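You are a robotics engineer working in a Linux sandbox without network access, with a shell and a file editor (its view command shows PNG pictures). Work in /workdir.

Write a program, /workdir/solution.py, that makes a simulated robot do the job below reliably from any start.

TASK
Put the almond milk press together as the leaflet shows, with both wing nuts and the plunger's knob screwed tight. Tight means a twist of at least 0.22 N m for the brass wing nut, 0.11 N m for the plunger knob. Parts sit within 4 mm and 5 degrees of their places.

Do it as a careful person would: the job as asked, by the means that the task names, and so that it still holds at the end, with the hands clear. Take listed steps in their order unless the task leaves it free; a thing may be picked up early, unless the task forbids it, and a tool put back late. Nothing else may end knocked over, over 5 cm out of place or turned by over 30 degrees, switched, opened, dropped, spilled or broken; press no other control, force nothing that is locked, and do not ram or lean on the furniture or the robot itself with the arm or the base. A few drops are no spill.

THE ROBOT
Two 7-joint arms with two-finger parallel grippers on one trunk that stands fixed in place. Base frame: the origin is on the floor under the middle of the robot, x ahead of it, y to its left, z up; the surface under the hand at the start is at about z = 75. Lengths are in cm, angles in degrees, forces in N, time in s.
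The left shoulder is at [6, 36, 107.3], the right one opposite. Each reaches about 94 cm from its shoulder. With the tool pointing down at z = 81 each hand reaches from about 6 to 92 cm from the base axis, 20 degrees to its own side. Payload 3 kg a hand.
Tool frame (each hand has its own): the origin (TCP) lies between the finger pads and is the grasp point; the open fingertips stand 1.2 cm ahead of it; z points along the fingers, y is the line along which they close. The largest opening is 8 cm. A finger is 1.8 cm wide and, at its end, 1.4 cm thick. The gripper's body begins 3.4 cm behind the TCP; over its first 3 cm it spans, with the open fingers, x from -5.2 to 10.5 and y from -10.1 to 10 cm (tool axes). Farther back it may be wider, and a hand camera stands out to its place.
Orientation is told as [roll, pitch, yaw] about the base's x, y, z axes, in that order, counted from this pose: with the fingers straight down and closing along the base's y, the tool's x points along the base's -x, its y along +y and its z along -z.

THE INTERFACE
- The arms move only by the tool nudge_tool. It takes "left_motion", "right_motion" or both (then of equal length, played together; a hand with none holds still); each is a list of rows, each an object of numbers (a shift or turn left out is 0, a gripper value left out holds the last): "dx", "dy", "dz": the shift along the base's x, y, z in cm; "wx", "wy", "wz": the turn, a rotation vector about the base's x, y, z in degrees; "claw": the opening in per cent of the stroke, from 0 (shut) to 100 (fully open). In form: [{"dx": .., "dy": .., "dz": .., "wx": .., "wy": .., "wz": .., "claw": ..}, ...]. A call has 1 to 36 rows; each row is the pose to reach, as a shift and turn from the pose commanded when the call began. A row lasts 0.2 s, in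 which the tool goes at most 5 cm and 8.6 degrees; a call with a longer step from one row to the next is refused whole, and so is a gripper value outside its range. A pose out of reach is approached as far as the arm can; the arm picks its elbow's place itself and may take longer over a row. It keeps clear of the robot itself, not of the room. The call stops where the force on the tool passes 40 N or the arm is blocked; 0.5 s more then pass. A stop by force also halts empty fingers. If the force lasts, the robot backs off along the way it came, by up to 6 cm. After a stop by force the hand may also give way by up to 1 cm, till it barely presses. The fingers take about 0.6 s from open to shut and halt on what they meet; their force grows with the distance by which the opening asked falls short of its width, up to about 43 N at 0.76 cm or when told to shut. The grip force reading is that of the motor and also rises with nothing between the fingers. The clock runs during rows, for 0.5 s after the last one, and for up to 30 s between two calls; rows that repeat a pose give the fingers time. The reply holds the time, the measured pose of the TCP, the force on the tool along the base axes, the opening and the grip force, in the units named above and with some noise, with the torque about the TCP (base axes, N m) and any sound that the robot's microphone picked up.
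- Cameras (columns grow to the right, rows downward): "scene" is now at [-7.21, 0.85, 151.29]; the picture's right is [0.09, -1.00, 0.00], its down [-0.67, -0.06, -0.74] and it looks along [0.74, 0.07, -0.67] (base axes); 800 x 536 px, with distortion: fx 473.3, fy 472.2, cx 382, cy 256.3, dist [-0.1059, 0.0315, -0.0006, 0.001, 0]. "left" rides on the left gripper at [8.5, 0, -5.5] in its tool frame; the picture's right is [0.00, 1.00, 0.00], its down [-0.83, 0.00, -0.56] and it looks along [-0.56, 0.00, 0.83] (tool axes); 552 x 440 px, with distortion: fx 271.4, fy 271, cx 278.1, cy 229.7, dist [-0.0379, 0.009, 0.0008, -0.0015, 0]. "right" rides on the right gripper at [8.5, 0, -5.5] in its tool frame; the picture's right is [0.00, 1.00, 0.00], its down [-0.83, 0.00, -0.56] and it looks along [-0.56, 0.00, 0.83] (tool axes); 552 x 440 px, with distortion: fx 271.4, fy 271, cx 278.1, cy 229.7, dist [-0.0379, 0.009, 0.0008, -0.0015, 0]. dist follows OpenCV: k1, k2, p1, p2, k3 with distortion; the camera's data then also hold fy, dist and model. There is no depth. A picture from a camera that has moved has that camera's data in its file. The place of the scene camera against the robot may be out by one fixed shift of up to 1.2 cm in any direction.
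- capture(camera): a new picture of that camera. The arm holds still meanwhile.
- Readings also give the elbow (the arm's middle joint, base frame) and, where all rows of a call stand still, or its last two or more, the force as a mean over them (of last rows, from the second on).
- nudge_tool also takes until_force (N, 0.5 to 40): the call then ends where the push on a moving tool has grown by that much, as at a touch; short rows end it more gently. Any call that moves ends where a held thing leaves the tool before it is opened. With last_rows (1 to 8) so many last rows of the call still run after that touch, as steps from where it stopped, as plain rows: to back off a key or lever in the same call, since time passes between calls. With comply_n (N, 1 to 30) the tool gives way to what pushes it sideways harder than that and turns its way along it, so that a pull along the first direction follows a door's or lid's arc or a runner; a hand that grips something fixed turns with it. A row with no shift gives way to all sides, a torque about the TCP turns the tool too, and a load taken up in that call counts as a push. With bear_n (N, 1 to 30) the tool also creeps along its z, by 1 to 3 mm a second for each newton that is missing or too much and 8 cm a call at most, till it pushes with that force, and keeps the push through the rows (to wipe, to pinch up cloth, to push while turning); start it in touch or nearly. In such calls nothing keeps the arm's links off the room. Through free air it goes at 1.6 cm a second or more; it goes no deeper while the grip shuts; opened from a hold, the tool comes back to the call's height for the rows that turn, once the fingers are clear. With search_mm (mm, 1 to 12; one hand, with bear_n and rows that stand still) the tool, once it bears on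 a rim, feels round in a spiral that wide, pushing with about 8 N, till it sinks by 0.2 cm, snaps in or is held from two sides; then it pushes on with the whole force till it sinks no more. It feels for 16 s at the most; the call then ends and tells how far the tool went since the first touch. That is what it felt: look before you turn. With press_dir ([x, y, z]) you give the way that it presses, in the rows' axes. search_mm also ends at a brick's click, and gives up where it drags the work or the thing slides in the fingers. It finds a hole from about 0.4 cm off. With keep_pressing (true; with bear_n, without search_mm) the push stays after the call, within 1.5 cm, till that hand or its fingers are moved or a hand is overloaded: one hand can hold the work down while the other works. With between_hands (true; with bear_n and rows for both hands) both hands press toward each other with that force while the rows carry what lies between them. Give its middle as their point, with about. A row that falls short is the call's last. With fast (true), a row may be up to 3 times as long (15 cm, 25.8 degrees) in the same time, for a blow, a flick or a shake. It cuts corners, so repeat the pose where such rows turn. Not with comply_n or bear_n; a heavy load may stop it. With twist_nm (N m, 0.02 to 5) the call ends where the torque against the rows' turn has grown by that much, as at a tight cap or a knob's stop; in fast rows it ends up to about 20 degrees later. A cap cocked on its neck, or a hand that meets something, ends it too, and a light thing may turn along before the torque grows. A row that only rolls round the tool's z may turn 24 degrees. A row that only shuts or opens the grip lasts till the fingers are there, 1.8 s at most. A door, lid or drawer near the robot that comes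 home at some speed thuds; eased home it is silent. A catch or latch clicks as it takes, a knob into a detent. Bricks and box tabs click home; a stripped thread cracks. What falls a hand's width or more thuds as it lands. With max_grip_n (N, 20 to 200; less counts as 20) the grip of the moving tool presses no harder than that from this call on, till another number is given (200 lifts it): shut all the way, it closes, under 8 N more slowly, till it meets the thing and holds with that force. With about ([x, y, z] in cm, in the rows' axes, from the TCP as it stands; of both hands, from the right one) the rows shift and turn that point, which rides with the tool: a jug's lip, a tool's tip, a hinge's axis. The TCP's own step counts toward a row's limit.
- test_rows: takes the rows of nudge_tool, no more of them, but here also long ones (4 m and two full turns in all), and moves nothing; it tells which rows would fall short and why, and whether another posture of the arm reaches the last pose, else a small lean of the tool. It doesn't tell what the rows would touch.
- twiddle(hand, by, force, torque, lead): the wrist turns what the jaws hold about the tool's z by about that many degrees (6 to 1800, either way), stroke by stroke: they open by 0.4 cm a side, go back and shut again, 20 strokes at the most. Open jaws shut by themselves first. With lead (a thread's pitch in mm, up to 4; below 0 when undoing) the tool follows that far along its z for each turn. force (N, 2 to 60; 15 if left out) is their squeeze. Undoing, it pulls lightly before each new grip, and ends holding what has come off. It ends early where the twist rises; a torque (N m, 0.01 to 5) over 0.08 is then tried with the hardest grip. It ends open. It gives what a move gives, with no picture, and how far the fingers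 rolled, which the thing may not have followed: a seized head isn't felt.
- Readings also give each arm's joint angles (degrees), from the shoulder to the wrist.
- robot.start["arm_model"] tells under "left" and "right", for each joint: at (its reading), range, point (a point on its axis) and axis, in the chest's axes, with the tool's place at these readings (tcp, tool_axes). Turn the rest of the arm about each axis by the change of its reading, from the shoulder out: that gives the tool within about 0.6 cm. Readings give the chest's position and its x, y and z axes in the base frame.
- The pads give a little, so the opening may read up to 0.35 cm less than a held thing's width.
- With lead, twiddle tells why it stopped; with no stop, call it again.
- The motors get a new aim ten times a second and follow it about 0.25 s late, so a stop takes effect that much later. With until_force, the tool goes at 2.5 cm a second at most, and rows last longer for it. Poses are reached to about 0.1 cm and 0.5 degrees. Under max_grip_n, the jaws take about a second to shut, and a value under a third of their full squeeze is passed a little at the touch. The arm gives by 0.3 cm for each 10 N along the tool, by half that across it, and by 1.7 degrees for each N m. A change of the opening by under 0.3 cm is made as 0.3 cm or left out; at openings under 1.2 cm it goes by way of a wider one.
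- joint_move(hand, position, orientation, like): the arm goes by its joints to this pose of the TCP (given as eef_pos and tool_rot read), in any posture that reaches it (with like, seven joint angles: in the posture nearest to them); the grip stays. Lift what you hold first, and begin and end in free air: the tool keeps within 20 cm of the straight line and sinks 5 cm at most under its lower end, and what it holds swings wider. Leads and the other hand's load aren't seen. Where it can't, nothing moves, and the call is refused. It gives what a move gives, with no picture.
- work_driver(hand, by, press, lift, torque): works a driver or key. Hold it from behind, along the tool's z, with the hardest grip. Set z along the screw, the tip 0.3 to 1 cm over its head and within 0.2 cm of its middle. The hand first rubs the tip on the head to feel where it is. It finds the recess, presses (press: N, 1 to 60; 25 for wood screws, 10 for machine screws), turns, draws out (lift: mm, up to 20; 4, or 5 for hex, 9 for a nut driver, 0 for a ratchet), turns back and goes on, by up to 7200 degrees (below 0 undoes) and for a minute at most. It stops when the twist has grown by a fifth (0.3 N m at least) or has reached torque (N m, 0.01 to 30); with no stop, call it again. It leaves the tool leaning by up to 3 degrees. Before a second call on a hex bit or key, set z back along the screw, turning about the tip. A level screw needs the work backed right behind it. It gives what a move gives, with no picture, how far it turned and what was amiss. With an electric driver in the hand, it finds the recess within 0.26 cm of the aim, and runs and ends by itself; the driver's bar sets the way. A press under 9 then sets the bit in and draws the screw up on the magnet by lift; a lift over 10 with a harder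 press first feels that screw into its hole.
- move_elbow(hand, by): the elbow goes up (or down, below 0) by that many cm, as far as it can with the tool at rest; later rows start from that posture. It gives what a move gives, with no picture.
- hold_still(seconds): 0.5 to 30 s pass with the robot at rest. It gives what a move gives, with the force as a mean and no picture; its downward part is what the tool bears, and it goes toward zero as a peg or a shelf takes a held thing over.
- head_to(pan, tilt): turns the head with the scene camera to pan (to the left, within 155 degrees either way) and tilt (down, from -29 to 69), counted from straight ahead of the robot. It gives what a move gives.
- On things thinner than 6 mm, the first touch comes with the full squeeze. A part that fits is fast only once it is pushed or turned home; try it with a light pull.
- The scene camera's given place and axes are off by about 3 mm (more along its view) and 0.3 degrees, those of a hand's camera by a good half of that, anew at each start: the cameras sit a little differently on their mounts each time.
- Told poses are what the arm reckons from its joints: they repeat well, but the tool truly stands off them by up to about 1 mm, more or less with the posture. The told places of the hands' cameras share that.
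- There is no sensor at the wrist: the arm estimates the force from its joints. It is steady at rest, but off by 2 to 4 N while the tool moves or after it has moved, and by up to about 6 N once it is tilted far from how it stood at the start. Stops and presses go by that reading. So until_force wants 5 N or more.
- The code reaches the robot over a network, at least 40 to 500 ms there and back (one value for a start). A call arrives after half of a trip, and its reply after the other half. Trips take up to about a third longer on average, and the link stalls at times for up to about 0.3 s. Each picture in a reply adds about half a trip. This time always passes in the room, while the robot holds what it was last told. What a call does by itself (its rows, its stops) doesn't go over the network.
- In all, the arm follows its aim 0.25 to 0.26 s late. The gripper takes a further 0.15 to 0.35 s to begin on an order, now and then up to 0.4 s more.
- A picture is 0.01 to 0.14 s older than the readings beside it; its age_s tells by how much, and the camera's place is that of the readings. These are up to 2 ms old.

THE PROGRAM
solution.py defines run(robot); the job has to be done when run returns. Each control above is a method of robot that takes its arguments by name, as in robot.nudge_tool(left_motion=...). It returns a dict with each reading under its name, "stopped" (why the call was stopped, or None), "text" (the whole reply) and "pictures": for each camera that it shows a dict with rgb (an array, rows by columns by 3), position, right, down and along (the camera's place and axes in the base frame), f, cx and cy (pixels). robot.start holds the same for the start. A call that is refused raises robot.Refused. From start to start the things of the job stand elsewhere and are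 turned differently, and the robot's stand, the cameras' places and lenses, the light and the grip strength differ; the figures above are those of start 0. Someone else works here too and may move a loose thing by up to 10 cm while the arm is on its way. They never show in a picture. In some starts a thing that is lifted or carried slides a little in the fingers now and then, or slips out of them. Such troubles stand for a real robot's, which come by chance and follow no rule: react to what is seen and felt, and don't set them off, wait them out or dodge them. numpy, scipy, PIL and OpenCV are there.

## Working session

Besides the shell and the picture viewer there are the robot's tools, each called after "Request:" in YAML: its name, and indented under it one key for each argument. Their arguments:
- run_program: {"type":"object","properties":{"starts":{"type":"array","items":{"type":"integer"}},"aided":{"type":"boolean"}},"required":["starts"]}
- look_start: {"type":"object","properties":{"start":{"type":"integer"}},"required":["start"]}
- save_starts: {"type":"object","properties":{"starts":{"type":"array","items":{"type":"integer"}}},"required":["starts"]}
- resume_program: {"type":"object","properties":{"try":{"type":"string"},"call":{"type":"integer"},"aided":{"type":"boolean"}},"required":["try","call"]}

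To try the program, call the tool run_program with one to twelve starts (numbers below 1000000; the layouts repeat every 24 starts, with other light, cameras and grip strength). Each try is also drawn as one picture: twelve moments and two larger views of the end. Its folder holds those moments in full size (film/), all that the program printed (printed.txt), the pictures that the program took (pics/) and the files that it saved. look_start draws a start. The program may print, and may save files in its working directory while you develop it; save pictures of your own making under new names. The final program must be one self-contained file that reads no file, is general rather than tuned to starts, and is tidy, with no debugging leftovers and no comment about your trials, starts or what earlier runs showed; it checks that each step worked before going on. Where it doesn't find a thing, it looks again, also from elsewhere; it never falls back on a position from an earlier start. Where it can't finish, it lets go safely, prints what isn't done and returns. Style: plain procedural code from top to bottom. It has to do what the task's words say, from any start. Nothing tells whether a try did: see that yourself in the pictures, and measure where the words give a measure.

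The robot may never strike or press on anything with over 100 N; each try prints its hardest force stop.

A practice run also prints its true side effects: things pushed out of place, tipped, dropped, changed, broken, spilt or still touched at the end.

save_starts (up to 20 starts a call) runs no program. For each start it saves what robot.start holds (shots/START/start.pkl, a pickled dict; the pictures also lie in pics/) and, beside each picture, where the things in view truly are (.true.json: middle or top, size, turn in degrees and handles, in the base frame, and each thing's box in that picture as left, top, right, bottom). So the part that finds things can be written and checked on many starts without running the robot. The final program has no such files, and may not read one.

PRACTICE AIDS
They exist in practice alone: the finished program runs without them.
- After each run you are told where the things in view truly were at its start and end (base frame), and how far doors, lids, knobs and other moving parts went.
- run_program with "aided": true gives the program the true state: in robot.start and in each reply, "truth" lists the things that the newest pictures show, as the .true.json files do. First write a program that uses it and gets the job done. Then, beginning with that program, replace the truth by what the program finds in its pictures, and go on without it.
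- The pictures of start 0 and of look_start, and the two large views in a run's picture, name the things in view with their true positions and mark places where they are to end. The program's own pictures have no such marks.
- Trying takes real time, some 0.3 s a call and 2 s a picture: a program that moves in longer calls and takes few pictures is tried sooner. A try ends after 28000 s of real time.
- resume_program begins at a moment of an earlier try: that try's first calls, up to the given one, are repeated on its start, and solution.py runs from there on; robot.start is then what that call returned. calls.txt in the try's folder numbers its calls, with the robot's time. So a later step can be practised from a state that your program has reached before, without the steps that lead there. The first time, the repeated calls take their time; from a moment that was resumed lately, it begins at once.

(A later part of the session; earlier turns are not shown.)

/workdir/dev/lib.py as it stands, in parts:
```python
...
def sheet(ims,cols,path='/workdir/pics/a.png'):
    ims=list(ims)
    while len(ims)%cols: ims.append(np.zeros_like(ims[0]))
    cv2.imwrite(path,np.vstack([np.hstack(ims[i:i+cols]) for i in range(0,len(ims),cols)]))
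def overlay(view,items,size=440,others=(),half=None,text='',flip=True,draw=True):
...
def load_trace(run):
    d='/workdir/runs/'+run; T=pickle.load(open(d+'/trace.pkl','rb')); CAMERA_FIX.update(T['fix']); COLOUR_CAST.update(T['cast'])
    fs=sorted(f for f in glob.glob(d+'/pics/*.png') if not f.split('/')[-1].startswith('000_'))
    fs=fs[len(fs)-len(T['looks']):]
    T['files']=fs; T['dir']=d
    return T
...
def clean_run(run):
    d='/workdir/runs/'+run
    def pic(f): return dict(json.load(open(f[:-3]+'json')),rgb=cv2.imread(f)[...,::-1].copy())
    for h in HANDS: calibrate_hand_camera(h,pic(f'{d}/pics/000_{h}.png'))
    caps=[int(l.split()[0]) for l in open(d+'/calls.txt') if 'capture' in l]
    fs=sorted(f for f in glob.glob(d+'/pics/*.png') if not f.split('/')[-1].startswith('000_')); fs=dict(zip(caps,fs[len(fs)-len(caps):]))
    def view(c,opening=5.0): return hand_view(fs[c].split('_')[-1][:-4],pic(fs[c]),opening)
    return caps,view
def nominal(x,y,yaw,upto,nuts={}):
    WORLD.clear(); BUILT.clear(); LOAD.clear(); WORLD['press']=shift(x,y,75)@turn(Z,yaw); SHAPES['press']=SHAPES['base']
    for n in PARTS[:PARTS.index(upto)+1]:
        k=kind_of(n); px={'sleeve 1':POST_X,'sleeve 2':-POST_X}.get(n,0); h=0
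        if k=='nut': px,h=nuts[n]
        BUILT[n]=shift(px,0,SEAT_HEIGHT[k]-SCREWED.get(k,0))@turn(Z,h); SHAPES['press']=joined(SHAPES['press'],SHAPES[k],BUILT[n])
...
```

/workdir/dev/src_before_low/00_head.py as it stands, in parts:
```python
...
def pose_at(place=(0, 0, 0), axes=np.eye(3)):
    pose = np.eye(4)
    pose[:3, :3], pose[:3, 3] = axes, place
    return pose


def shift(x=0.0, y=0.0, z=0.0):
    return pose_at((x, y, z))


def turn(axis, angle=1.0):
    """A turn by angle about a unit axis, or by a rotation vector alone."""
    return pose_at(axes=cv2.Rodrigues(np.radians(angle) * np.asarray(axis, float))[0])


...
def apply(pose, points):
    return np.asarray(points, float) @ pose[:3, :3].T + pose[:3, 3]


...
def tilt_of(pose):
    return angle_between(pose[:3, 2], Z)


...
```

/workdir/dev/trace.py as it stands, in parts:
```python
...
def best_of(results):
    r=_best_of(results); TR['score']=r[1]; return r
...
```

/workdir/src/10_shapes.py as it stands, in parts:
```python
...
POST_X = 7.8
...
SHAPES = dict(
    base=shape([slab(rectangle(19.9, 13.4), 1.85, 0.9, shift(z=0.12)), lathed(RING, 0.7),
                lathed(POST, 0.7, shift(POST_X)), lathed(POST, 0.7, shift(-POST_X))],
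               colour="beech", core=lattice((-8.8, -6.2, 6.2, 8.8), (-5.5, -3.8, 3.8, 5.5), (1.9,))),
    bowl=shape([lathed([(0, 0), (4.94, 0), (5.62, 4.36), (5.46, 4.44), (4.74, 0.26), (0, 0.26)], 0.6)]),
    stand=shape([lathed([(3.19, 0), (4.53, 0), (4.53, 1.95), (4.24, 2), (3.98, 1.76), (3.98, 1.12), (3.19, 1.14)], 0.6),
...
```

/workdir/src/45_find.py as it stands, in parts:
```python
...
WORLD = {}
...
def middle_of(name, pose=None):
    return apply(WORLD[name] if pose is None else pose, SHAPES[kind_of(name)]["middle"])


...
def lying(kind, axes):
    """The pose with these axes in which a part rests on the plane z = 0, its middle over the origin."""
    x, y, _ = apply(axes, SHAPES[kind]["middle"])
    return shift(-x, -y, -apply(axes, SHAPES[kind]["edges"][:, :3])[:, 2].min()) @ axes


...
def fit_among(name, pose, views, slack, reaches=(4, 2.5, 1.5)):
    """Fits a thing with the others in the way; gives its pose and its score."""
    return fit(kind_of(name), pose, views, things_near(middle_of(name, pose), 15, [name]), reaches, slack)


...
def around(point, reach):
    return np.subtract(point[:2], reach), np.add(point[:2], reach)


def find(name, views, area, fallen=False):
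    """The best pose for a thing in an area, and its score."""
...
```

View /workdir/pics/a.png

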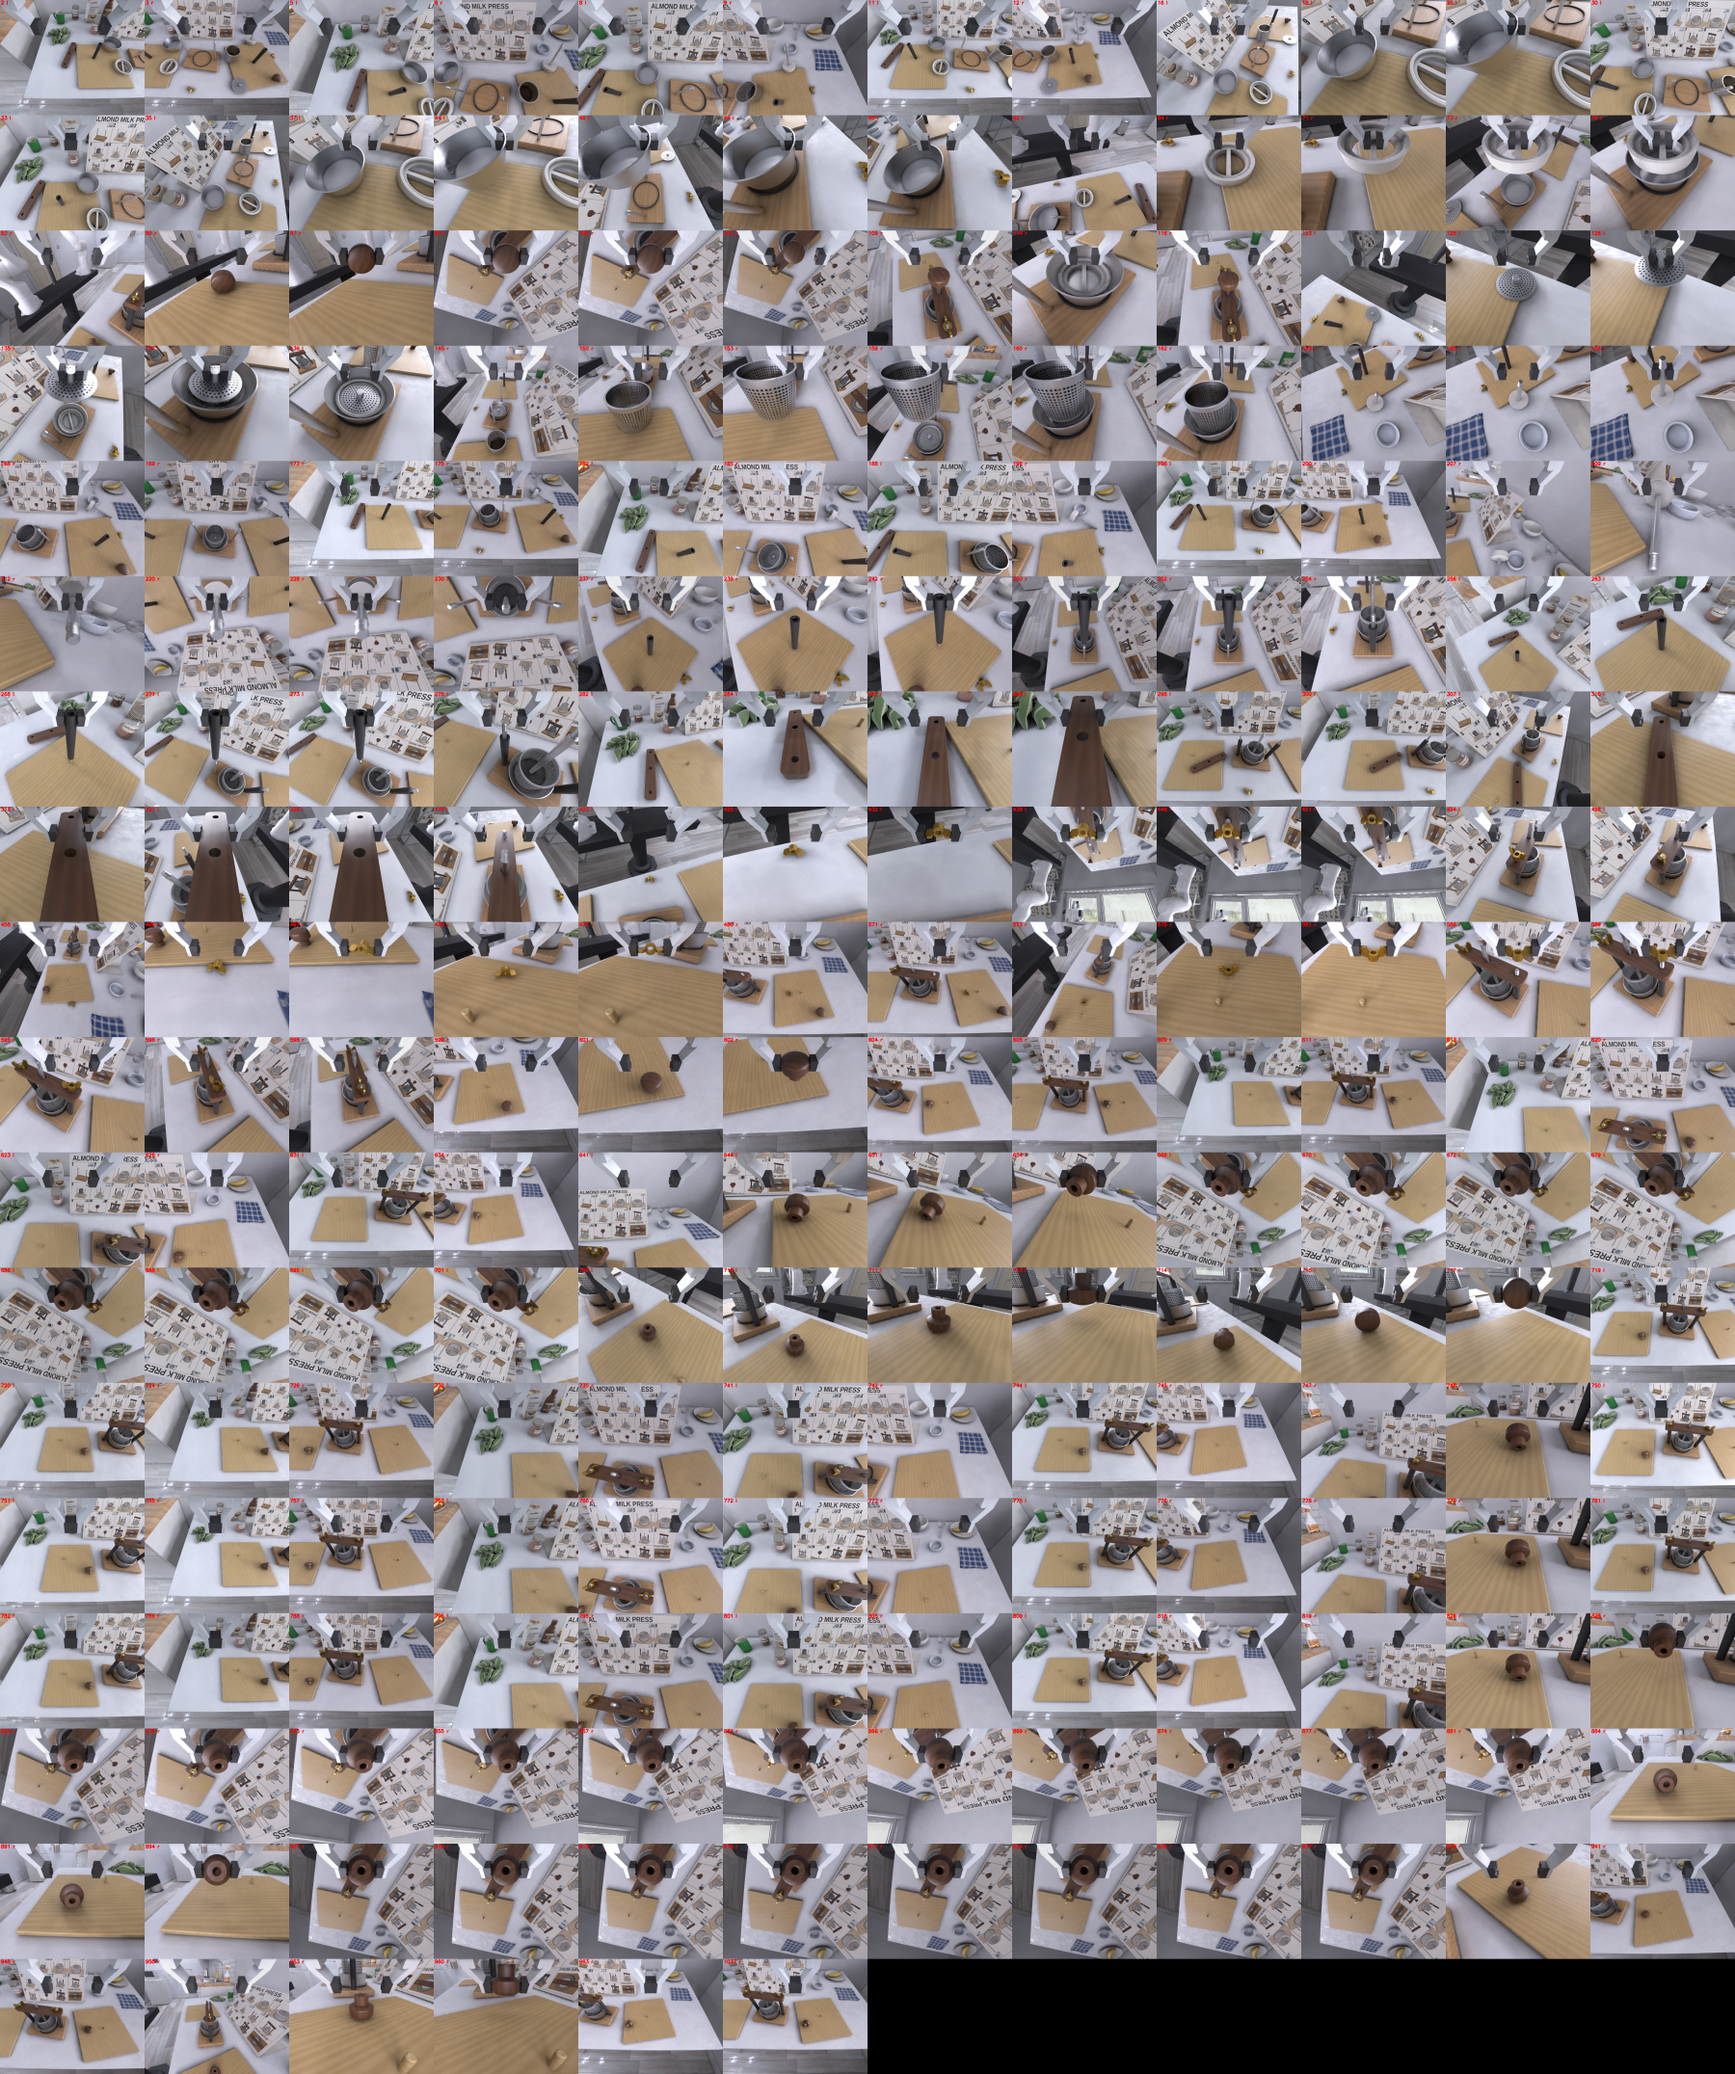

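```bash
cd /workdir/dev; cat pics.py; sed -i "s/fs=sorted(f for f in glob.glob(d+'\/pics\/\*.png') if not f.split('\/')\[-1\].startswith('000_'))/fs=sorted((f for f in glob.glob(d+'\/pics\/*.png') if not f.split('\/')[-1].startswith('000_')),key=lambda f:int(f.split('\/')[-1].split('_')[0]))/" lib.py; grep -n "fs=sorted" lib.py | cut -c1-120; sed -n 1,24p lib.py; cat ../src/20_fit.py; sed -n '/^def shape/,$p' ../src/10_shapes.py
```

```text
import sys,glob,cv2,json,numpy as np
run,a,b=sys.argv[1],int(sys.argv[2]),int(sys.argv[3]); cols=int(sys.argv[4]) if len(sys.argv)>4 else 4
d='/workdir/runs/'+run
caps=[int(l.split()[0]) for l in open(d+'/calls.txt') if 'capture' in l]
fs=sorted(f for f in glob.glob(d+'/pics/*.png') if not f.split('/')[-1].startswith('000_')); fs=fs[len(fs)-len(caps):]
ims=[]
for c,f in zip(caps,fs):
    if a<=c<=b:
        im=np.ascontiguousarray(cv2.imread(f)[::-1,::-1]); j=json.load(open(f[:-3]+'json'))
        print(c,f.split('/')[-1],np.round(j['position'],1),np.round(j['along'],2))
        cv2.putText(im,'%d %s'%(c,f.split('_')[-1][0]),(3,16),0,.6,(0,0,255),2); ims.append(im)
while len(ims)%cols: ims.append(np.zeros_like(ims[0]))
im=np.vstack([np.hstack(ims[i:i+cols]) for i in range(0,len(ims),cols)])
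if im.shape[1]>1800: im=cv2.resize(im,None,fx=1800/im.shape[1],fy=1800/im.shape[1],interpolation=cv2.INTER_AREA)
cv2.imwrite('/workdir/pics/a.png',im)
52:    fs=sorted((f for f in glob.glob(d+'/pics/*.png') if not f.split('/')[-1].startswith('000_')),key=lambda f:int(f.s
83:    fs=sorted((f for f in glob.glob(d+'/pics/*.png') if not f.split('/')[-1].startswith('000_')),key=lambda f:int(f.s
import glob,pickle,json,sys,time
for f in sorted(glob.glob('/workdir/src/*.py')): exec(compile(open(f).read(),f,'exec'))
np.set_printoptions(suppress=True,precision=3,linewidth=160)
def told_pose(pic):
    A=np.array([pic['right'],pic['down'],pic['along']],float).T
    return pose_at(pic['position'],Rotation.from_matrix(A).as_matrix())
def sheet(ims,cols,path='/workdir/pics/a.png'):
    ims=list(ims)
    while len(ims)%cols: ims.append(np.zeros_like(ims[0]))
    cv2.imwrite(path,np.vstack([np.hstack(ims[i:i+cols]) for i in range(0,len(ims),cols)]))
def overlay(view,items,size=440,others=(),half=None,text='',flip=True,draw=True):
    pts=np.vstack([to_pixels(view,apply(p,SHAPES[k]['edges'][::3,:3])) for k,p in items[:1]])
    c=(pts.min(0)+pts.max(0))/2; half=half or max(12,(pts.max(0)-pts.min(0)).max()*0.6)
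    s=size/(2*half)*(-1 if flip and view['rgb'].shape[1]<700 else 1)
    M=np.array([[s,0,size/2-s*c[0]],[0,s,size/2-s*c[1]]])
    im=cv2.warpAffine(np.ascontiguousarray(view['rgb'][...,::-1]),M,(size,size),flags=cv2.INTER_CUBIC)
    for k,p in items if draw else ():
        e=seen_edges(k,p,view,others)
        if not len(e): continue
        sup=edge_support(view,p,e)
        for u,q in zip((to_pixels(view,apply(p,e[:,:3]))-c)*s+size/2,sup):
            cv2.circle(im,(int(u[0]*16),int(u[1]*16)),18,(0,255,0) if q>.5 else (0,0,255),-1,cv2.LINE_AA,4)
    cv2.putText(im,text,(3,14),0,0.5,(255,0,0),1,cv2.LINE_AA)
    return im


# ---------------------------------------------------------------- fitting shapes to pictures

def to_pixels(view, points):
    local = apply(view["inverse"], points)
    flat = local[..., :2] / np.maximum(local[..., 2:], 0.1)
    x, y = np.moveaxis(np.clip(flat, -1.6, 1.6), -1, 0)
    k1, k2, p1, p2, k3 = view["dist"]
    r2 = x * x + y * y
    scale = 1 + r2 * (k1 + r2 * (k2 + r2 * k3))
    return np.stack([x * scale + 2 * p1 * x * y + p2 * (r2 + 2 * x * x),
                     y * scale + 2 * p2 * x * y + p1 * (r2 + 2 * y * y)], -1) * view["focal"] + view["centre"]


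def sample(image, pixels):
    flat = np.reshape(pixels, (-1, pixels.shape[-2], 2)).astype(np.float32)
    values = cv2.remap(image, flat, None, cv2.INTER_LINEAR, borderMode=cv2.BORDER_REPLICATE)
    return values.reshape(pixels.shape[:-1] + image.shape[2:])


def colour_cast(rgb):
    """The colour that grey things have in a picture."""
    pixels, cast = rgb[::3, ::3].reshape(-1, 3) + 1.0, np.ones(3)
    pixels = pixels[(pixels[:, 1] > np.percentile(pixels[:, 1], 40)) & (pixels.max(1) < 250)]
    for share in (70, 50, 35):
        saturation = (pixels / cast).max(1) / (pixels / cast).min(1)
        greys = pixels[saturation <= np.percentile(saturation, share)]
        cast = np.median(greys / greys[:, 1:2], 0)
    return cast


def make_view(picture, pose, cast=1.0):
    """A picture with its camera; its tones are the brightness and two colour differences."""
    smooth = cv2.GaussianBlur(((picture["rgb"] + 1.0) / cast).astype(np.float32), (0, 0), 0.6)
    red, green, blue = np.moveaxis(smooth / np.float32(np.percentile(smooth[..., 1], 75)), -1, 0)
    tones = np.dstack([(red + green + blue) / 3, red - blue, 1.5 * (red - green)])
    hues = np.log(np.dstack([red / green, green / blue, green]))
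    height, width = red.shape
    free = np.zeros((height, width), np.float32)
    free[3:-3, 3:-3] = 1
    return dict(rgb=picture["rgb"], tones=tones, hues=hues, free=free, pose=pose, inverse=inverse(pose),
                focal=np.array([picture["f"], picture.get("fy", picture["f"])]),
                centre=np.array([picture["cx"], picture["cy"]]), dist=np.array(picture.get("dist", np.zeros(5)), float))


def hidden_by(kind, pose, points, eye):
    """Which points a part hides from the eye."""
    middle, radius = apply(pose, SHAPES[kind]["middle"]), SHAPES[kind]["radius"]
    rays = unit(eye - points)
    nearest = np.sum((middle - points) * rays, 1)
    half = np.sqrt(np.maximum(radius ** 2 - np.sum((middle - points) ** 2, 1) + nearest ** 2, 0))
    travelled, end = np.maximum(nearest - half, 0.12), np.minimum(nearest + half, np.linalg.norm(eye - points, axis=1))
    hidden = np.zeros(len(points), bool)
    going = np.flatnonzero((half > 0) & (travelled < end))
    while len(going):
        gap = distance_to(kind, pose, points[going] + rays[going] * travelled[going, None])
        hidden[going] = gap < -0.03
        travelled[going] += np.maximum(gap, 0.1)
        going = going[~hidden[going] & (travelled[going] < end[going])]
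    return hidden


def facing_edges(kind, pose, eye):
    """The creases and outlines of a part that face the eye."""
    edges = SHAPES[kind]["edges"]
    toward = apply(inverse(pose), eye) - edges[:, :3]
    front_a, front_b = np.sum(edges[:, 6:9] * toward, 1) > 0, np.sum(edges[:, 9:12] * toward, 1) > 0
    return edges[(front_a != front_b) | (front_a & (edges[:, 12] > 0))]


def seen_edges(kind, pose, view, others=(), masked=True):
    """The edge samples that a view shows, given the other parts about."""
    eye = view["pose"][:3, 3]
    edges = facing_edges(kind, pose, eye)
    if masked and len(edges):
        edges = edges[sample(view["free"], to_pixels(view, apply(pose, edges[:, :3]))) > 0.99]
    for other, other_pose in [(kind, pose), *others]:
        lifted = apply(pose, edges[:, :3] + 0.04 * (edges[:, 6:9] + edges[:, 9:12]))
        edges = edges[~hidden_by(other, other_pose, lifted, eye)]
    return edges


def edge_pixels(view, pose, edges):
    """The pixels of edge samples, and the picture's directions along and across them."""
    pixels = to_pixels(view, apply(pose, edges[:, :3]))
    along = unit(to_pixels(view, apply(pose, edges[:, :3] + 0.02 * edges[:, 3:6])) - pixels)
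    return pixels, along, along[:, ::-1] * (1, -1)


def nearest_edges(view, pixels, along, across, reach):
    """For each sample, how far across it the picture's edge lies, and how strong that is."""
    steps = np.arange(-np.ceil(reach) - 1, np.ceil(reach) + 1.1, 0.5)
    line = pixels[:, None] + across[:, None] * steps[:, None]
    tones = sum(sample(view["tones"], line + side * along[:, None]) for side in (-1.2, 0, 1.2)) / 3
    slope = np.linalg.norm(tones[:, 2:] - tones[:, :-2], axis=-1)
    before, here, after = slope[:, :-2], slope[:, 1:-1], slope[:, 2:]
    steps = steps[2:-2]
    merit = np.sqrt(here) * np.exp(-0.5 * (steps / (0.7 * reach)) ** 2) * ((here >= before) & (here > after))
    best = np.arange(len(pixels)), merit.argmax(1)
    bend = np.maximum(2 * here[best] - before[best] - after[best], 1e-6)
    offset = steps[best[1]] + np.clip(0.25 * (after[best] - before[best]) / bend, -0.25, 0.25)
    return offset, here[best] * (merit[best] > 0)


def edge_support(view, pose, edges):
    """From 0 to 1 for each sample: whether the picture has an edge there that runs the same way."""
    pixels, along, across = edge_pixels(view, pose, edges)
    offset, strength = nearest_edges(view, pixels, along, across, 1.5)
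    found = pixels + offset[:, None] * across
    lengthwise = np.linalg.norm(sample(view["tones"], found + along) - sample(view["tones"], found - along), axis=-1) / 2
    clean = np.maximum(strength - 1.5 * lengthwise, 0)
    return clean ** 2 / (clean ** 2 + 0.02 ** 2) * np.exp(-0.5 * (offset / 0.9) ** 2)


def fit(kind, pose, views, others=(), reaches=(6, 4, 2.5, 2, 1.5), slack=(2, 2, 2, 20, 20, 20), anchor=None):
    """Moves a pose until the part's edges lie on those of the pictures; gives the pose and a score from 0 to 1.

    slack tells how far the part is expected to lie from the anchor, along and about the base's axes.
    """
    anchor = pose if anchor is None else anchor
    middle = SHAPES[kind]["middle"]
    stiffness = 1 / (np.array(slack, float) * np.r_[np.ones(3), np.full(3, np.pi / 180)]) ** 2
    for number, reach in enumerate(np.repeat(reaches, 2)):
        if number % 4 == 0:
            seen = [(view, seen_edges(kind, pose, view, others)) for view in views]
            seen = [(view, edges) for view, edges in seen if len(edges) >= 8]
        if not seen:
            return pose, 0.0
        pivot = apply(pose, middle)
        normal = np.diag(stiffness)
        pull = stiffness * np.r_[apply(anchor, middle) - pivot, np.radians(turn_between(pose, anchor))]
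        for view, edges in seen:
            pixels, along, across = edge_pixels(view, pose, edges)
            offset, strength = nearest_edges(view, pixels, along, across, reach)
            points = apply(pose, edges[:, :3])
            by_shift = np.sum((to_pixels(view, points + 0.01 * np.eye(3)[:, None]) - pixels) * across, -1).T / 0.01
            rows = np.c_[by_shift, np.cross(points - pivot, by_shift)]
            weight = strength / (strength + 0.04) / (1 + (offset / (0.35 * reach)) ** 2) ** 2 / reach
            normal = normal + rows.T @ (rows * weight[:, None])
            pull = pull + rows.T @ (weight * offset)
        step = np.linalg.solve(normal, pull)
        pose = shift(*step[:3]) @ turned_about(pose, turn(np.degrees(step[3:])), pivot)
    return pose, float(np.concatenate([edge_support(view, pose, edges) for view, edges in seen]).mean())


def colour_match(hues, colour):
    low, high = np.array(COLOURS[colour], np.float32).T
    outside = np.maximum(np.maximum(low - hues, hues - high), 0) / np.float32([0.03, 0.06, 0.25])
    return np.exp(-np.sum(outside ** 2, -1))


def colour_score(kind, pose, views, others=()):
    """From 0 to 1: whether the views show the part's colour where it would be."""
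    matches = []
    for view in views if SHAPES[kind]["colour"] else ():
        points = apply(pose, SHAPES[kind]["core"])
        pixels = to_pixels(view, points)
        seen = sample(view["free"], pixels) > 0.99
        for other, other_pose in others:
            seen &= ~hidden_by(other, other_pose, points, view["pose"][:3, 3])
        matches.extend(colour_match(sample(view["hues"], pixels), SHAPES[kind]["colour"])[seen])
    return float(np.mean(matches)) if matches else 1.0
def shape(solids, marks=(), colour=None, core=()):
    """Joins solids, and edges that are only drawn on them, into a part that shows its colour at the core points."""
    edges = np.vstack([*marks, *(moved_edges(solid["frame"], solid["edges"]) for solid in solids)])
    middle = (edges[:, :3].min(0) + edges[:, :3].max(0)) / 2
    return dict(solids=solids, marks=list(marks), edges=edges, colour=colour, core=np.reshape(core, (-1, 3)),
                middle=middle, reach=edges[:, :3].max(0) - middle, radius=np.linalg.norm(edges[:, :3] - middle, axis=1).max())


def joined(form, part, pose):
    """A shape with a part added at a pose in its frame."""
    return shape(form["solids"] + [dict(solid, frame=pose @ solid["frame"]) for solid in part["solids"]],
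                 form["marks"] + [moved_edges(pose, mark) for mark in part["marks"]], form["colour"], form["core"])


def lattice(xs, ys, zs):
    return np.array(list(itertools.product(xs, ys, zs)), float)


def circle(radius, height, count=8):
    around = np.arange(count) * 2 * np.pi / count
    return np.c_[radius * np.cos(around), radius * np.sin(around), np.full(count, height)]


def distance_to(kind, pose, points):
    """The signed distance of points from a part."""
    nearest = np.inf
    for solid in SHAPES[kind]["solids"]:
        local = apply(inverse(pose @ solid["frame"]), points)
        round_body = solid["thickness"] is None
        flat = np.stack([np.hypot(local[..., 0], local[..., 1]), local[..., 2]], -1) if round_body else local[..., :2]
        cell = (flat - solid["corner"]) / FIELD_STEP
        within = np.clip(cell, 0, np.array(solid["field"].shape[::-1]) - 1)
        index = (within + 0.5).astype(int)
        gap = solid["field"][index[..., 1], index[..., 0]]
        beyond = np.abs(cell - within) * FIELD_STEP
        gap = np.where(beyond.any(-1), np.hypot(beyond.max(-1) + gap, beyond.min(-1)), gap)
        if not round_body:
            over = np.abs(local[..., 2] - solid["thickness"] / 2) - solid["thickness"] / 2
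            gap = np.where((gap > 0) & (over > 0), np.hypot(gap, over), np.maximum(gap, over))
        nearest = np.minimum(nearest, gap)
    return nearest


# Each part's frame has its origin under its middle and z up as it is built in. x runs along the
# line of the posts, the stand's bar, the crossbar and the wings.
POST_X = 7.8
BASE_TOP = 2.2
POST_TOP = 18.0
BOARD_TOP = 1.0
POST = [(0, BASE_TOP), (0.4, BASE_TOP), (0.4, POST_TOP - 0.3), (0.28, POST_TOP), (0, POST_TOP)]
RING = [(5.36 + 0.21 * np.cos(angle), BASE_TOP + 0.1 + 0.21 * np.sin(angle)) for angle in np.arange(8) * np.pi / 4]
WING = [(0.7, 0.23), (1.68, 0.63), (1.85, 1.63), (1.76, 1.92), (1.56, 2.07), (0.95, 2.01), (0.69, 1.17)]
WING_FRAME = turn(X, 90) @ shift(z=-0.195)
PAGE_FRAME = turn(Y, -57) @ shift(16.4, 0, -0.3)
UNDER_PAGE = dict(slab([(0.4, 0), (17, 0), (17, 25.5)], 41.4, 40, turn(X, 90) @ shift(z=-20.7)), edges=np.zeros((0, 13)))
PANEL_LINES = ([((-14.4, y, 0.3), (11.5, y, 0.3)) for y in range(-20, 21, 10)]
               + [((x, -20, 0.3), (x, 20, 0.3)) for x in np.linspace(-14.4, 11.5, 4)])

SHAPES = dict(
    base=shape([slab(rectangle(19.9, 13.4), 1.85, 0.9, shift(z=0.12)), lathed(RING, 0.7),
                lathed(POST, 0.7, shift(POST_X)), lathed(POST, 0.7, shift(-POST_X))],
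               colour="beech", core=lattice((-8.8, -6.2, 6.2, 8.8), (-5.5, -3.8, 3.8, 5.5), (1.9,))),
    bowl=shape([lathed([(0, 0), (4.94, 0), (5.62, 4.36), (5.46, 4.44), (4.74, 0.26), (0, 0.26)], 0.6)]),
    stand=shape([lathed([(3.19, 0), (4.53, 0), (4.53, 1.95), (4.24, 2), (3.98, 1.76), (3.98, 1.12), (3.19, 1.14)], 0.6),
                 slab(rectangle(6.25, 0.8), 1.12, 0.4)], colour="pale", core=circle(3.9, 1.1)),
    disc=shape([lathed([(0, 0), (3.75, 0), (3.88, 0.2), (0.69, 0.2), (0.69, 1.43), (0.54, 1.6), (0, 1.6)], 0.3)],
               colour="pale", core=np.r_[circle(3.4, 0.1), circle(1.2, 0.1, 4)]),
    cylinder=shape([lathed([(3.62, 0), (3.89, 0), (3.88, 7.36), (3.56, 7.36)], 0.5)]),
    plunger=shape([lathed([(0, 1.75), (3.05, 1.75), (3.05, 0), (3.38, 0), (3.53, 0.15), (3.54, 2.16), (0.5, 2.16), (0.5, 15.1),
                           (0.4, 15.2), (0.4, 16.62), (0.28, 16.75), (0, 16.75)], 0.5)], colour="pale", core=circle(2.6, 1.5)),
    sleeve=shape([lathed([(0.44, 0), (0.87, 0), (0.875, 12.8), (0.44, 12.72)], 0.35)],
                 colour="black", core=lattice((0,), (0,), np.linspace(0.8, 12, 8))),
    crossbar=shape([slab(rectangle(19.45, 3.55, 0.66), 1.58, 0.6)],
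                   [hole_rim(x, height, radius, face) for x, radius in ((-POST_X, 0.49), (0, 0.6), (POST_X, 0.49))
                    for height, face in ((0, -Z), (1.58, Z))],
                   colour="walnut", core=lattice((-8.8, -5.5, -2, 2, 5.5, 8.8), (-1, 1), (0.8,))),
    nut=shape([lathed([(0.62, 0), (0.845, 0), (0.845, 1.085), (0.415, 1.085), (0.415, 0.1)], 0.15),
               slab(WING, 0.39, 0.15, WING_FRAME), slab(WING, 0.39, 0.15, turn(Z, 180) @ WING_FRAME)],
              colour="brass", core=np.r_[circle(0.55, 0.3, 4), lattice((-1.35, 1.35), (0,), (0.9, 1.35, 1.8))]),
    knob=shape([lathed([(0, 0), (1.05, 0), (1.05, 1.3), (1.95, 1.65), (1.97, 3), (1.75, 3.3), (1, 3.53), (0, 3.6)], 0.25)],
               colour="walnut", core=np.r_[circle(1.4, 2.4, 6), circle(0.5, 0.5, 3), circle(0.5, 3.1, 3)]),
    board=shape([slab(rectangle(28, 29), 0.85, 1.0)],
                colour="bamboo", core=lattice((-13, -4, 4, 13), (-13.5, -4, 4, 13.5), (0.9,))),
    board_with_margin=shape([slab(rectangle(28.9, 29.9), 0.85, 1.0)]),
    tip=shape([lathed([(0, -1.3), (0.4, -1.3), (0.4, -0.15), (0.28, 0), (0, 0)], 0.12)]),
    peg=shape([lathed([(0, 0), (0.4, 0), (0.4, 2), (0, 2)], 0.5)]),
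    leaflet=shape([slab(rectangle(30.4, 41.4), 0.3, 1.5, PAGE_FRAME), UNDER_PAGE],
                  [drawn_line(a, b, PAGE_FRAME) for a, b in PANEL_LINES]),
)

# The range of each colour in log red/green, log green/blue and log brightness against the picture's.
COLOURS = dict(beech=((0.21, 0.28), (0.24, 0.42), (-0.8, 0.2)), bamboo=((0.13, 0.195), (0.24, 0.44), (-0.9, 0.3)),
               walnut=((0.24, 0.42), (0.1, 0.28), (-1.8, -0.55)), brass=((0.08, 0.55), (0.55, 9), (-2, 1)),
               black=((-0.05, 0.16), (-0.08, 0.22), (-9, -1.05)), pale=((-0.04, 0.06), (-0.05, 0.1), (-1, 1)))
```

```bash
cd /workdir/dev; sed -i "s/^fs=sorted(f for f in glob.glob(d+'\/pics\/\*.png') if not f.split('\/')\[-1\].startswith('000_'));/fs=sorted((f for f in glob.glob(d+'\/pics\/*.png') if not f.split('\/')[-1].startswith('000_')),key=lambda f:int(f.split('\/')[-1].split('_')[0]));/" pics.py; python3 - <<'E'
import re
s=open('/workdir/dev/pics.py').read()
s=s.replace("    if a<=c<=b:","    if (c in only) if only else (a<=c<=b):").replace("ims=[]","ims=[]; only=[int(x) for x in sys.argv[5:]]")
open('/workdir/dev/pics.py','w').write(s)
E
python3 pics.py 043_start134 0 0 4 586 589 604 609 611 613 620 623 701 704 724 726 795 798 864 866
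```

```text
586 639_right.png [ 45.8 -30.9 113.5] [ 0.56 -0.   -0.83]
589 642_right.png [ 45.9 -13.  113.5] [ 0.56  0.   -0.83]
604 658_left.png [ 43.6  13.9 113.5] [ 0.56 -0.   -0.83]
609 663_left.png [ 52.2 -24.3 107.9] [ 0.92 -0.1  -0.38]
611 665_left.png [ 52.2 -24.2  82.2] [ 0.92 -0.1  -0.38]
613 667_left.png [ 52.4 -25.7  83.2] [ 0.89 -0.11 -0.45]
620 674_left.png [ 52.5 -26.5  83.2] [ 0.89 -0.05 -0.45]
623 677_left.png [ 63.2  -6.6 110.9] [ 0.5   0.3  -0.81]
701 758_left.png [ 43.5   3.6 113.6] [ 0.56  0.   -0.83]
704 761_left.png [ 43.4  21.7 113.5] [ 0.56  0.   -0.83]
724 781_right.png [ 49.1  12.9 109. ] [ 0.87  0.15 -0.48]
726 783_right.png [49.2 12.9 83.2] [ 0.87  0.16 -0.47]
795 854_right.png [49.2 12.9 83.4] [ 0.86  0.15 -0.48]
798 857_right.png [ 64.2  -3.6 110.8] [ 0.34 -0.46 -0.82]
864 924_right.png [56.8  6.1 84. ] [-0.05  0.85 -0.53]
866 927_right.png [ 65.2  -4.6 111.2] [ 0.16 -0.41 -0.9 ]
```

View /workdir/pics/a.png

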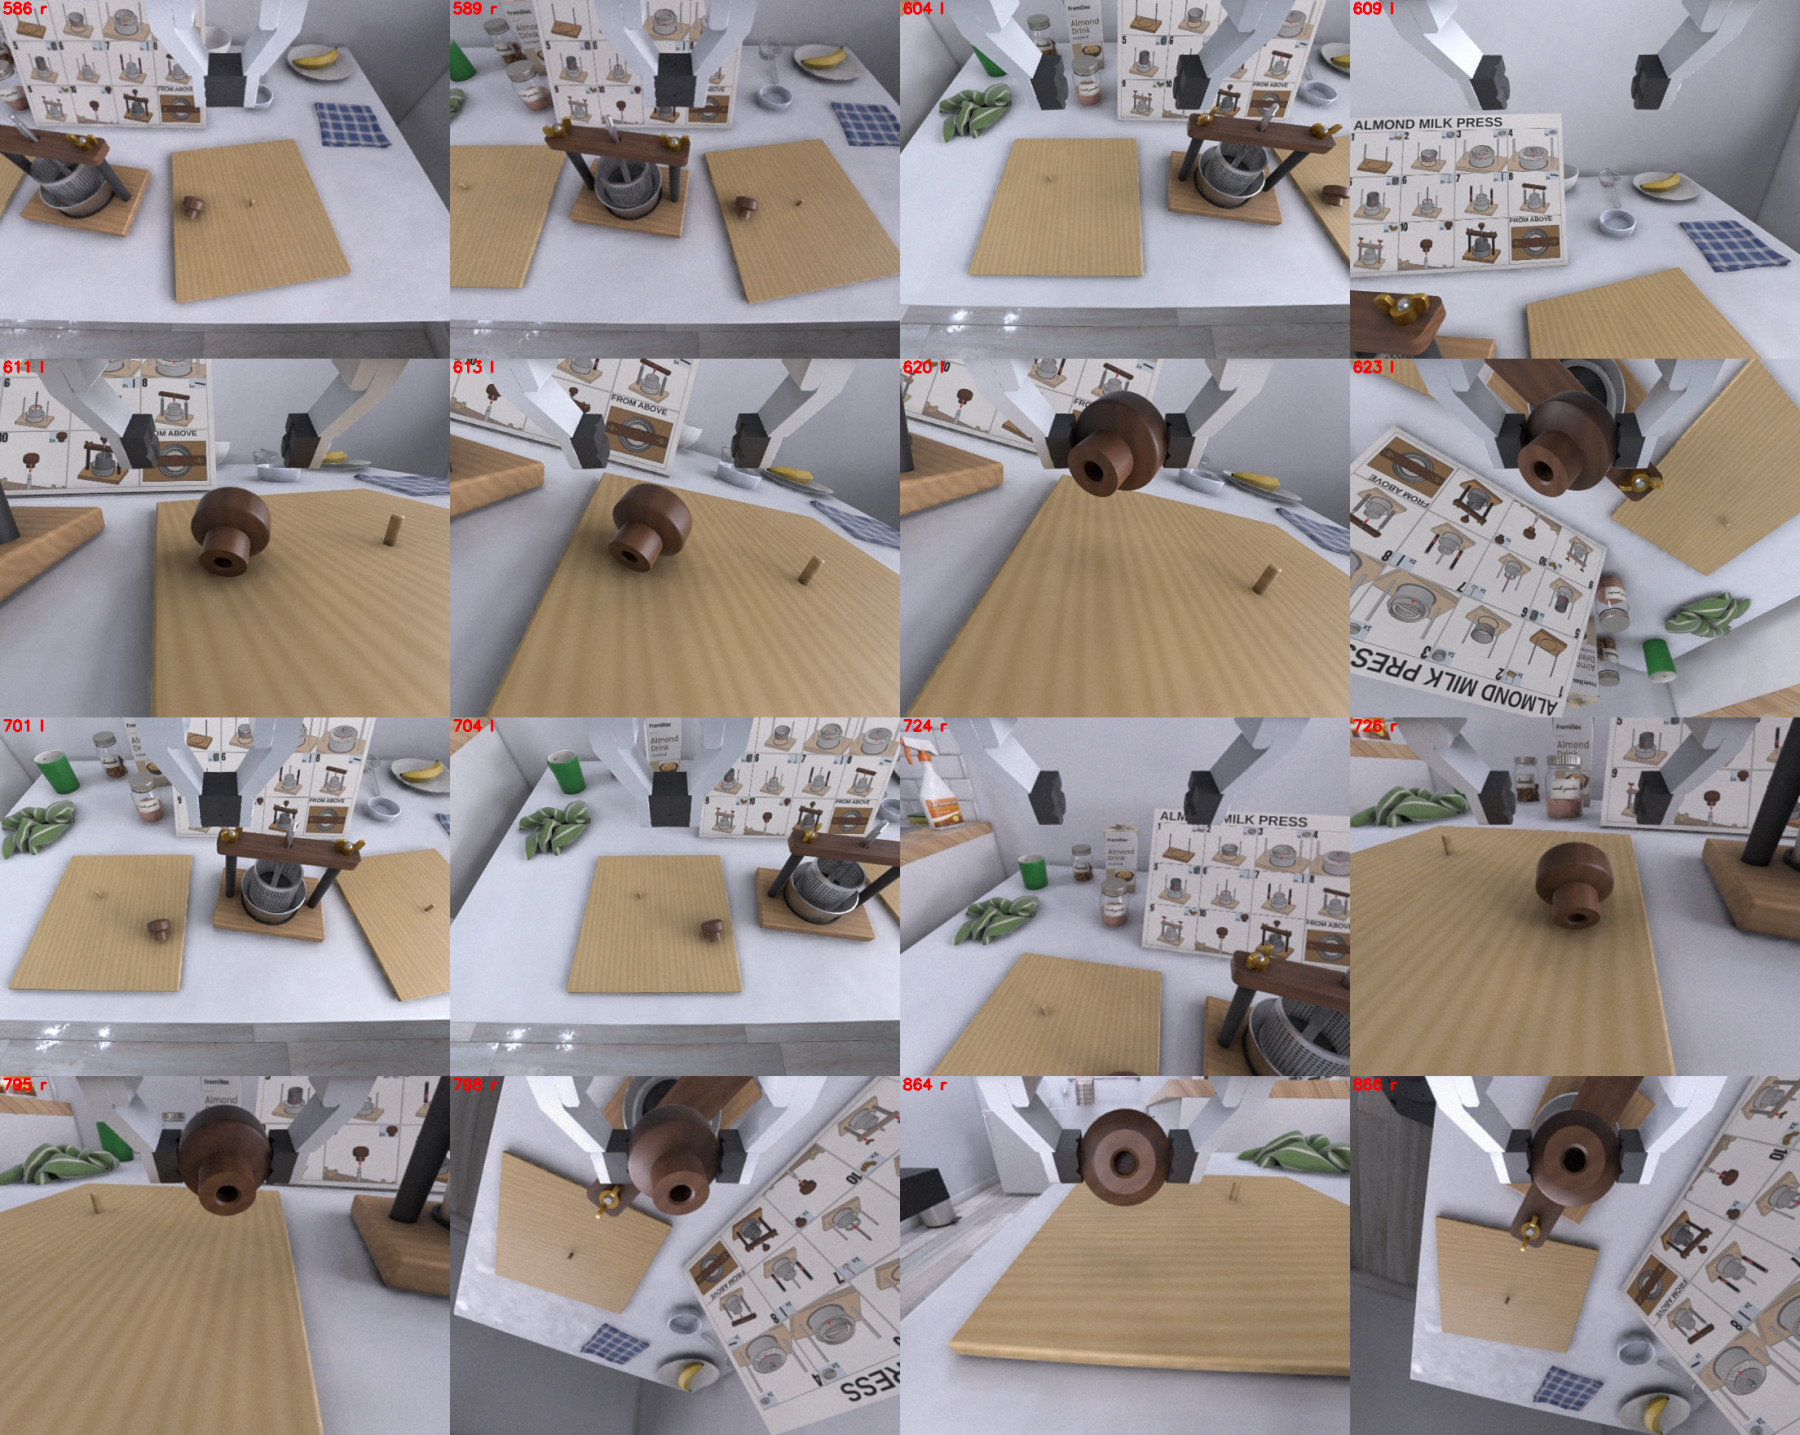

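```bash
cd /workdir/dev; grep -n -A6 "^def hole_rim" ../src/10_shapes.py; cat > t18.py <<'E'
from lib import *
caps,view=clean_run('043_start134')
nominal(65.5,-5.6,-99,'nut 2',{'nut 1':(POST_X,0),'nut 2':(-POST_X,0)})
WORLD['board 1']=shift(63.8,24.5,75)@turn(Z,-90); WORLD['board 2']=shift(63.9,-35.9,75)@turn(Z,-81); WORLD['leaflet']=shift(85,-5,75)
ims=[]
for cs,xy in (((586,589,611,613),(63,-24)),((701,704,726),(60,14))):
    vs=[view(c,5.8 if c not in (586,589,701,704) else 0) for c in cs]
    WORLD['knob']=shift(z=-50)
    p,s=find('knob',vs[:2],around(xy,10),True); print('now',middle_of('knob',p),tilt_of(p),s)
    res=[]
    for tilt in (60,75,90):
      for h in (-30,-10,10,30):
        st=pose_at(middle_of('knob',p)*(1,1,0)+76*Z)@lying('knob',turn(Z,90+h)@turn(X,tilt))
        st=fit_among('knob',st,vs[:2],(1,1,.5,15,15,20),(6,4,2.5,1.5))[0]
        res.append(fit_among('knob',st,vs,(1,1,.5,15,15,20),(12,8,6,4,2.5,1.5)))
    p,s=best_of(res); print('free',middle_of('knob',p),tilt_of(p),s,p[:3,2],apply(p,SHAPES['knob']['edges'][:,:3])[:,2].min())
    ims+=[overlay(v,[('knob',p)],400) for v in vs]
sheet(ims,4)
E
python3 t18.py
```

```text
81:def hole_rim(x, height, radius, face):
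82-    outward = circle(1, 0, 14)
83-    return edge_rows((x, 0, height) + radius * outward, np.cross(Z, outward), face, face, True)
84-
85-
86-def drawn_line(a, b, frame):
87-    return moved_edges(frame, edge_rows(spread(a, b, 1.5), unit(np.subtract(b, a)), Z, Z, True))
now [ 63.183 -26.005  78.135] 99.33107028941775 0.41740245844984264
free [ 62.223 -25.763  77.769] 64.9006903774182 0.445353986276667 [ 0.852 -0.307  0.424] 75.95453547765452
now [60.167 14.896 78.009] 105.49003012016323 0.4600179604109365
free [60.42  14.916 78.045] 76.41681204592655 0.22999184898668298 [0.955 0.183 0.235] 76.12256163410011
```

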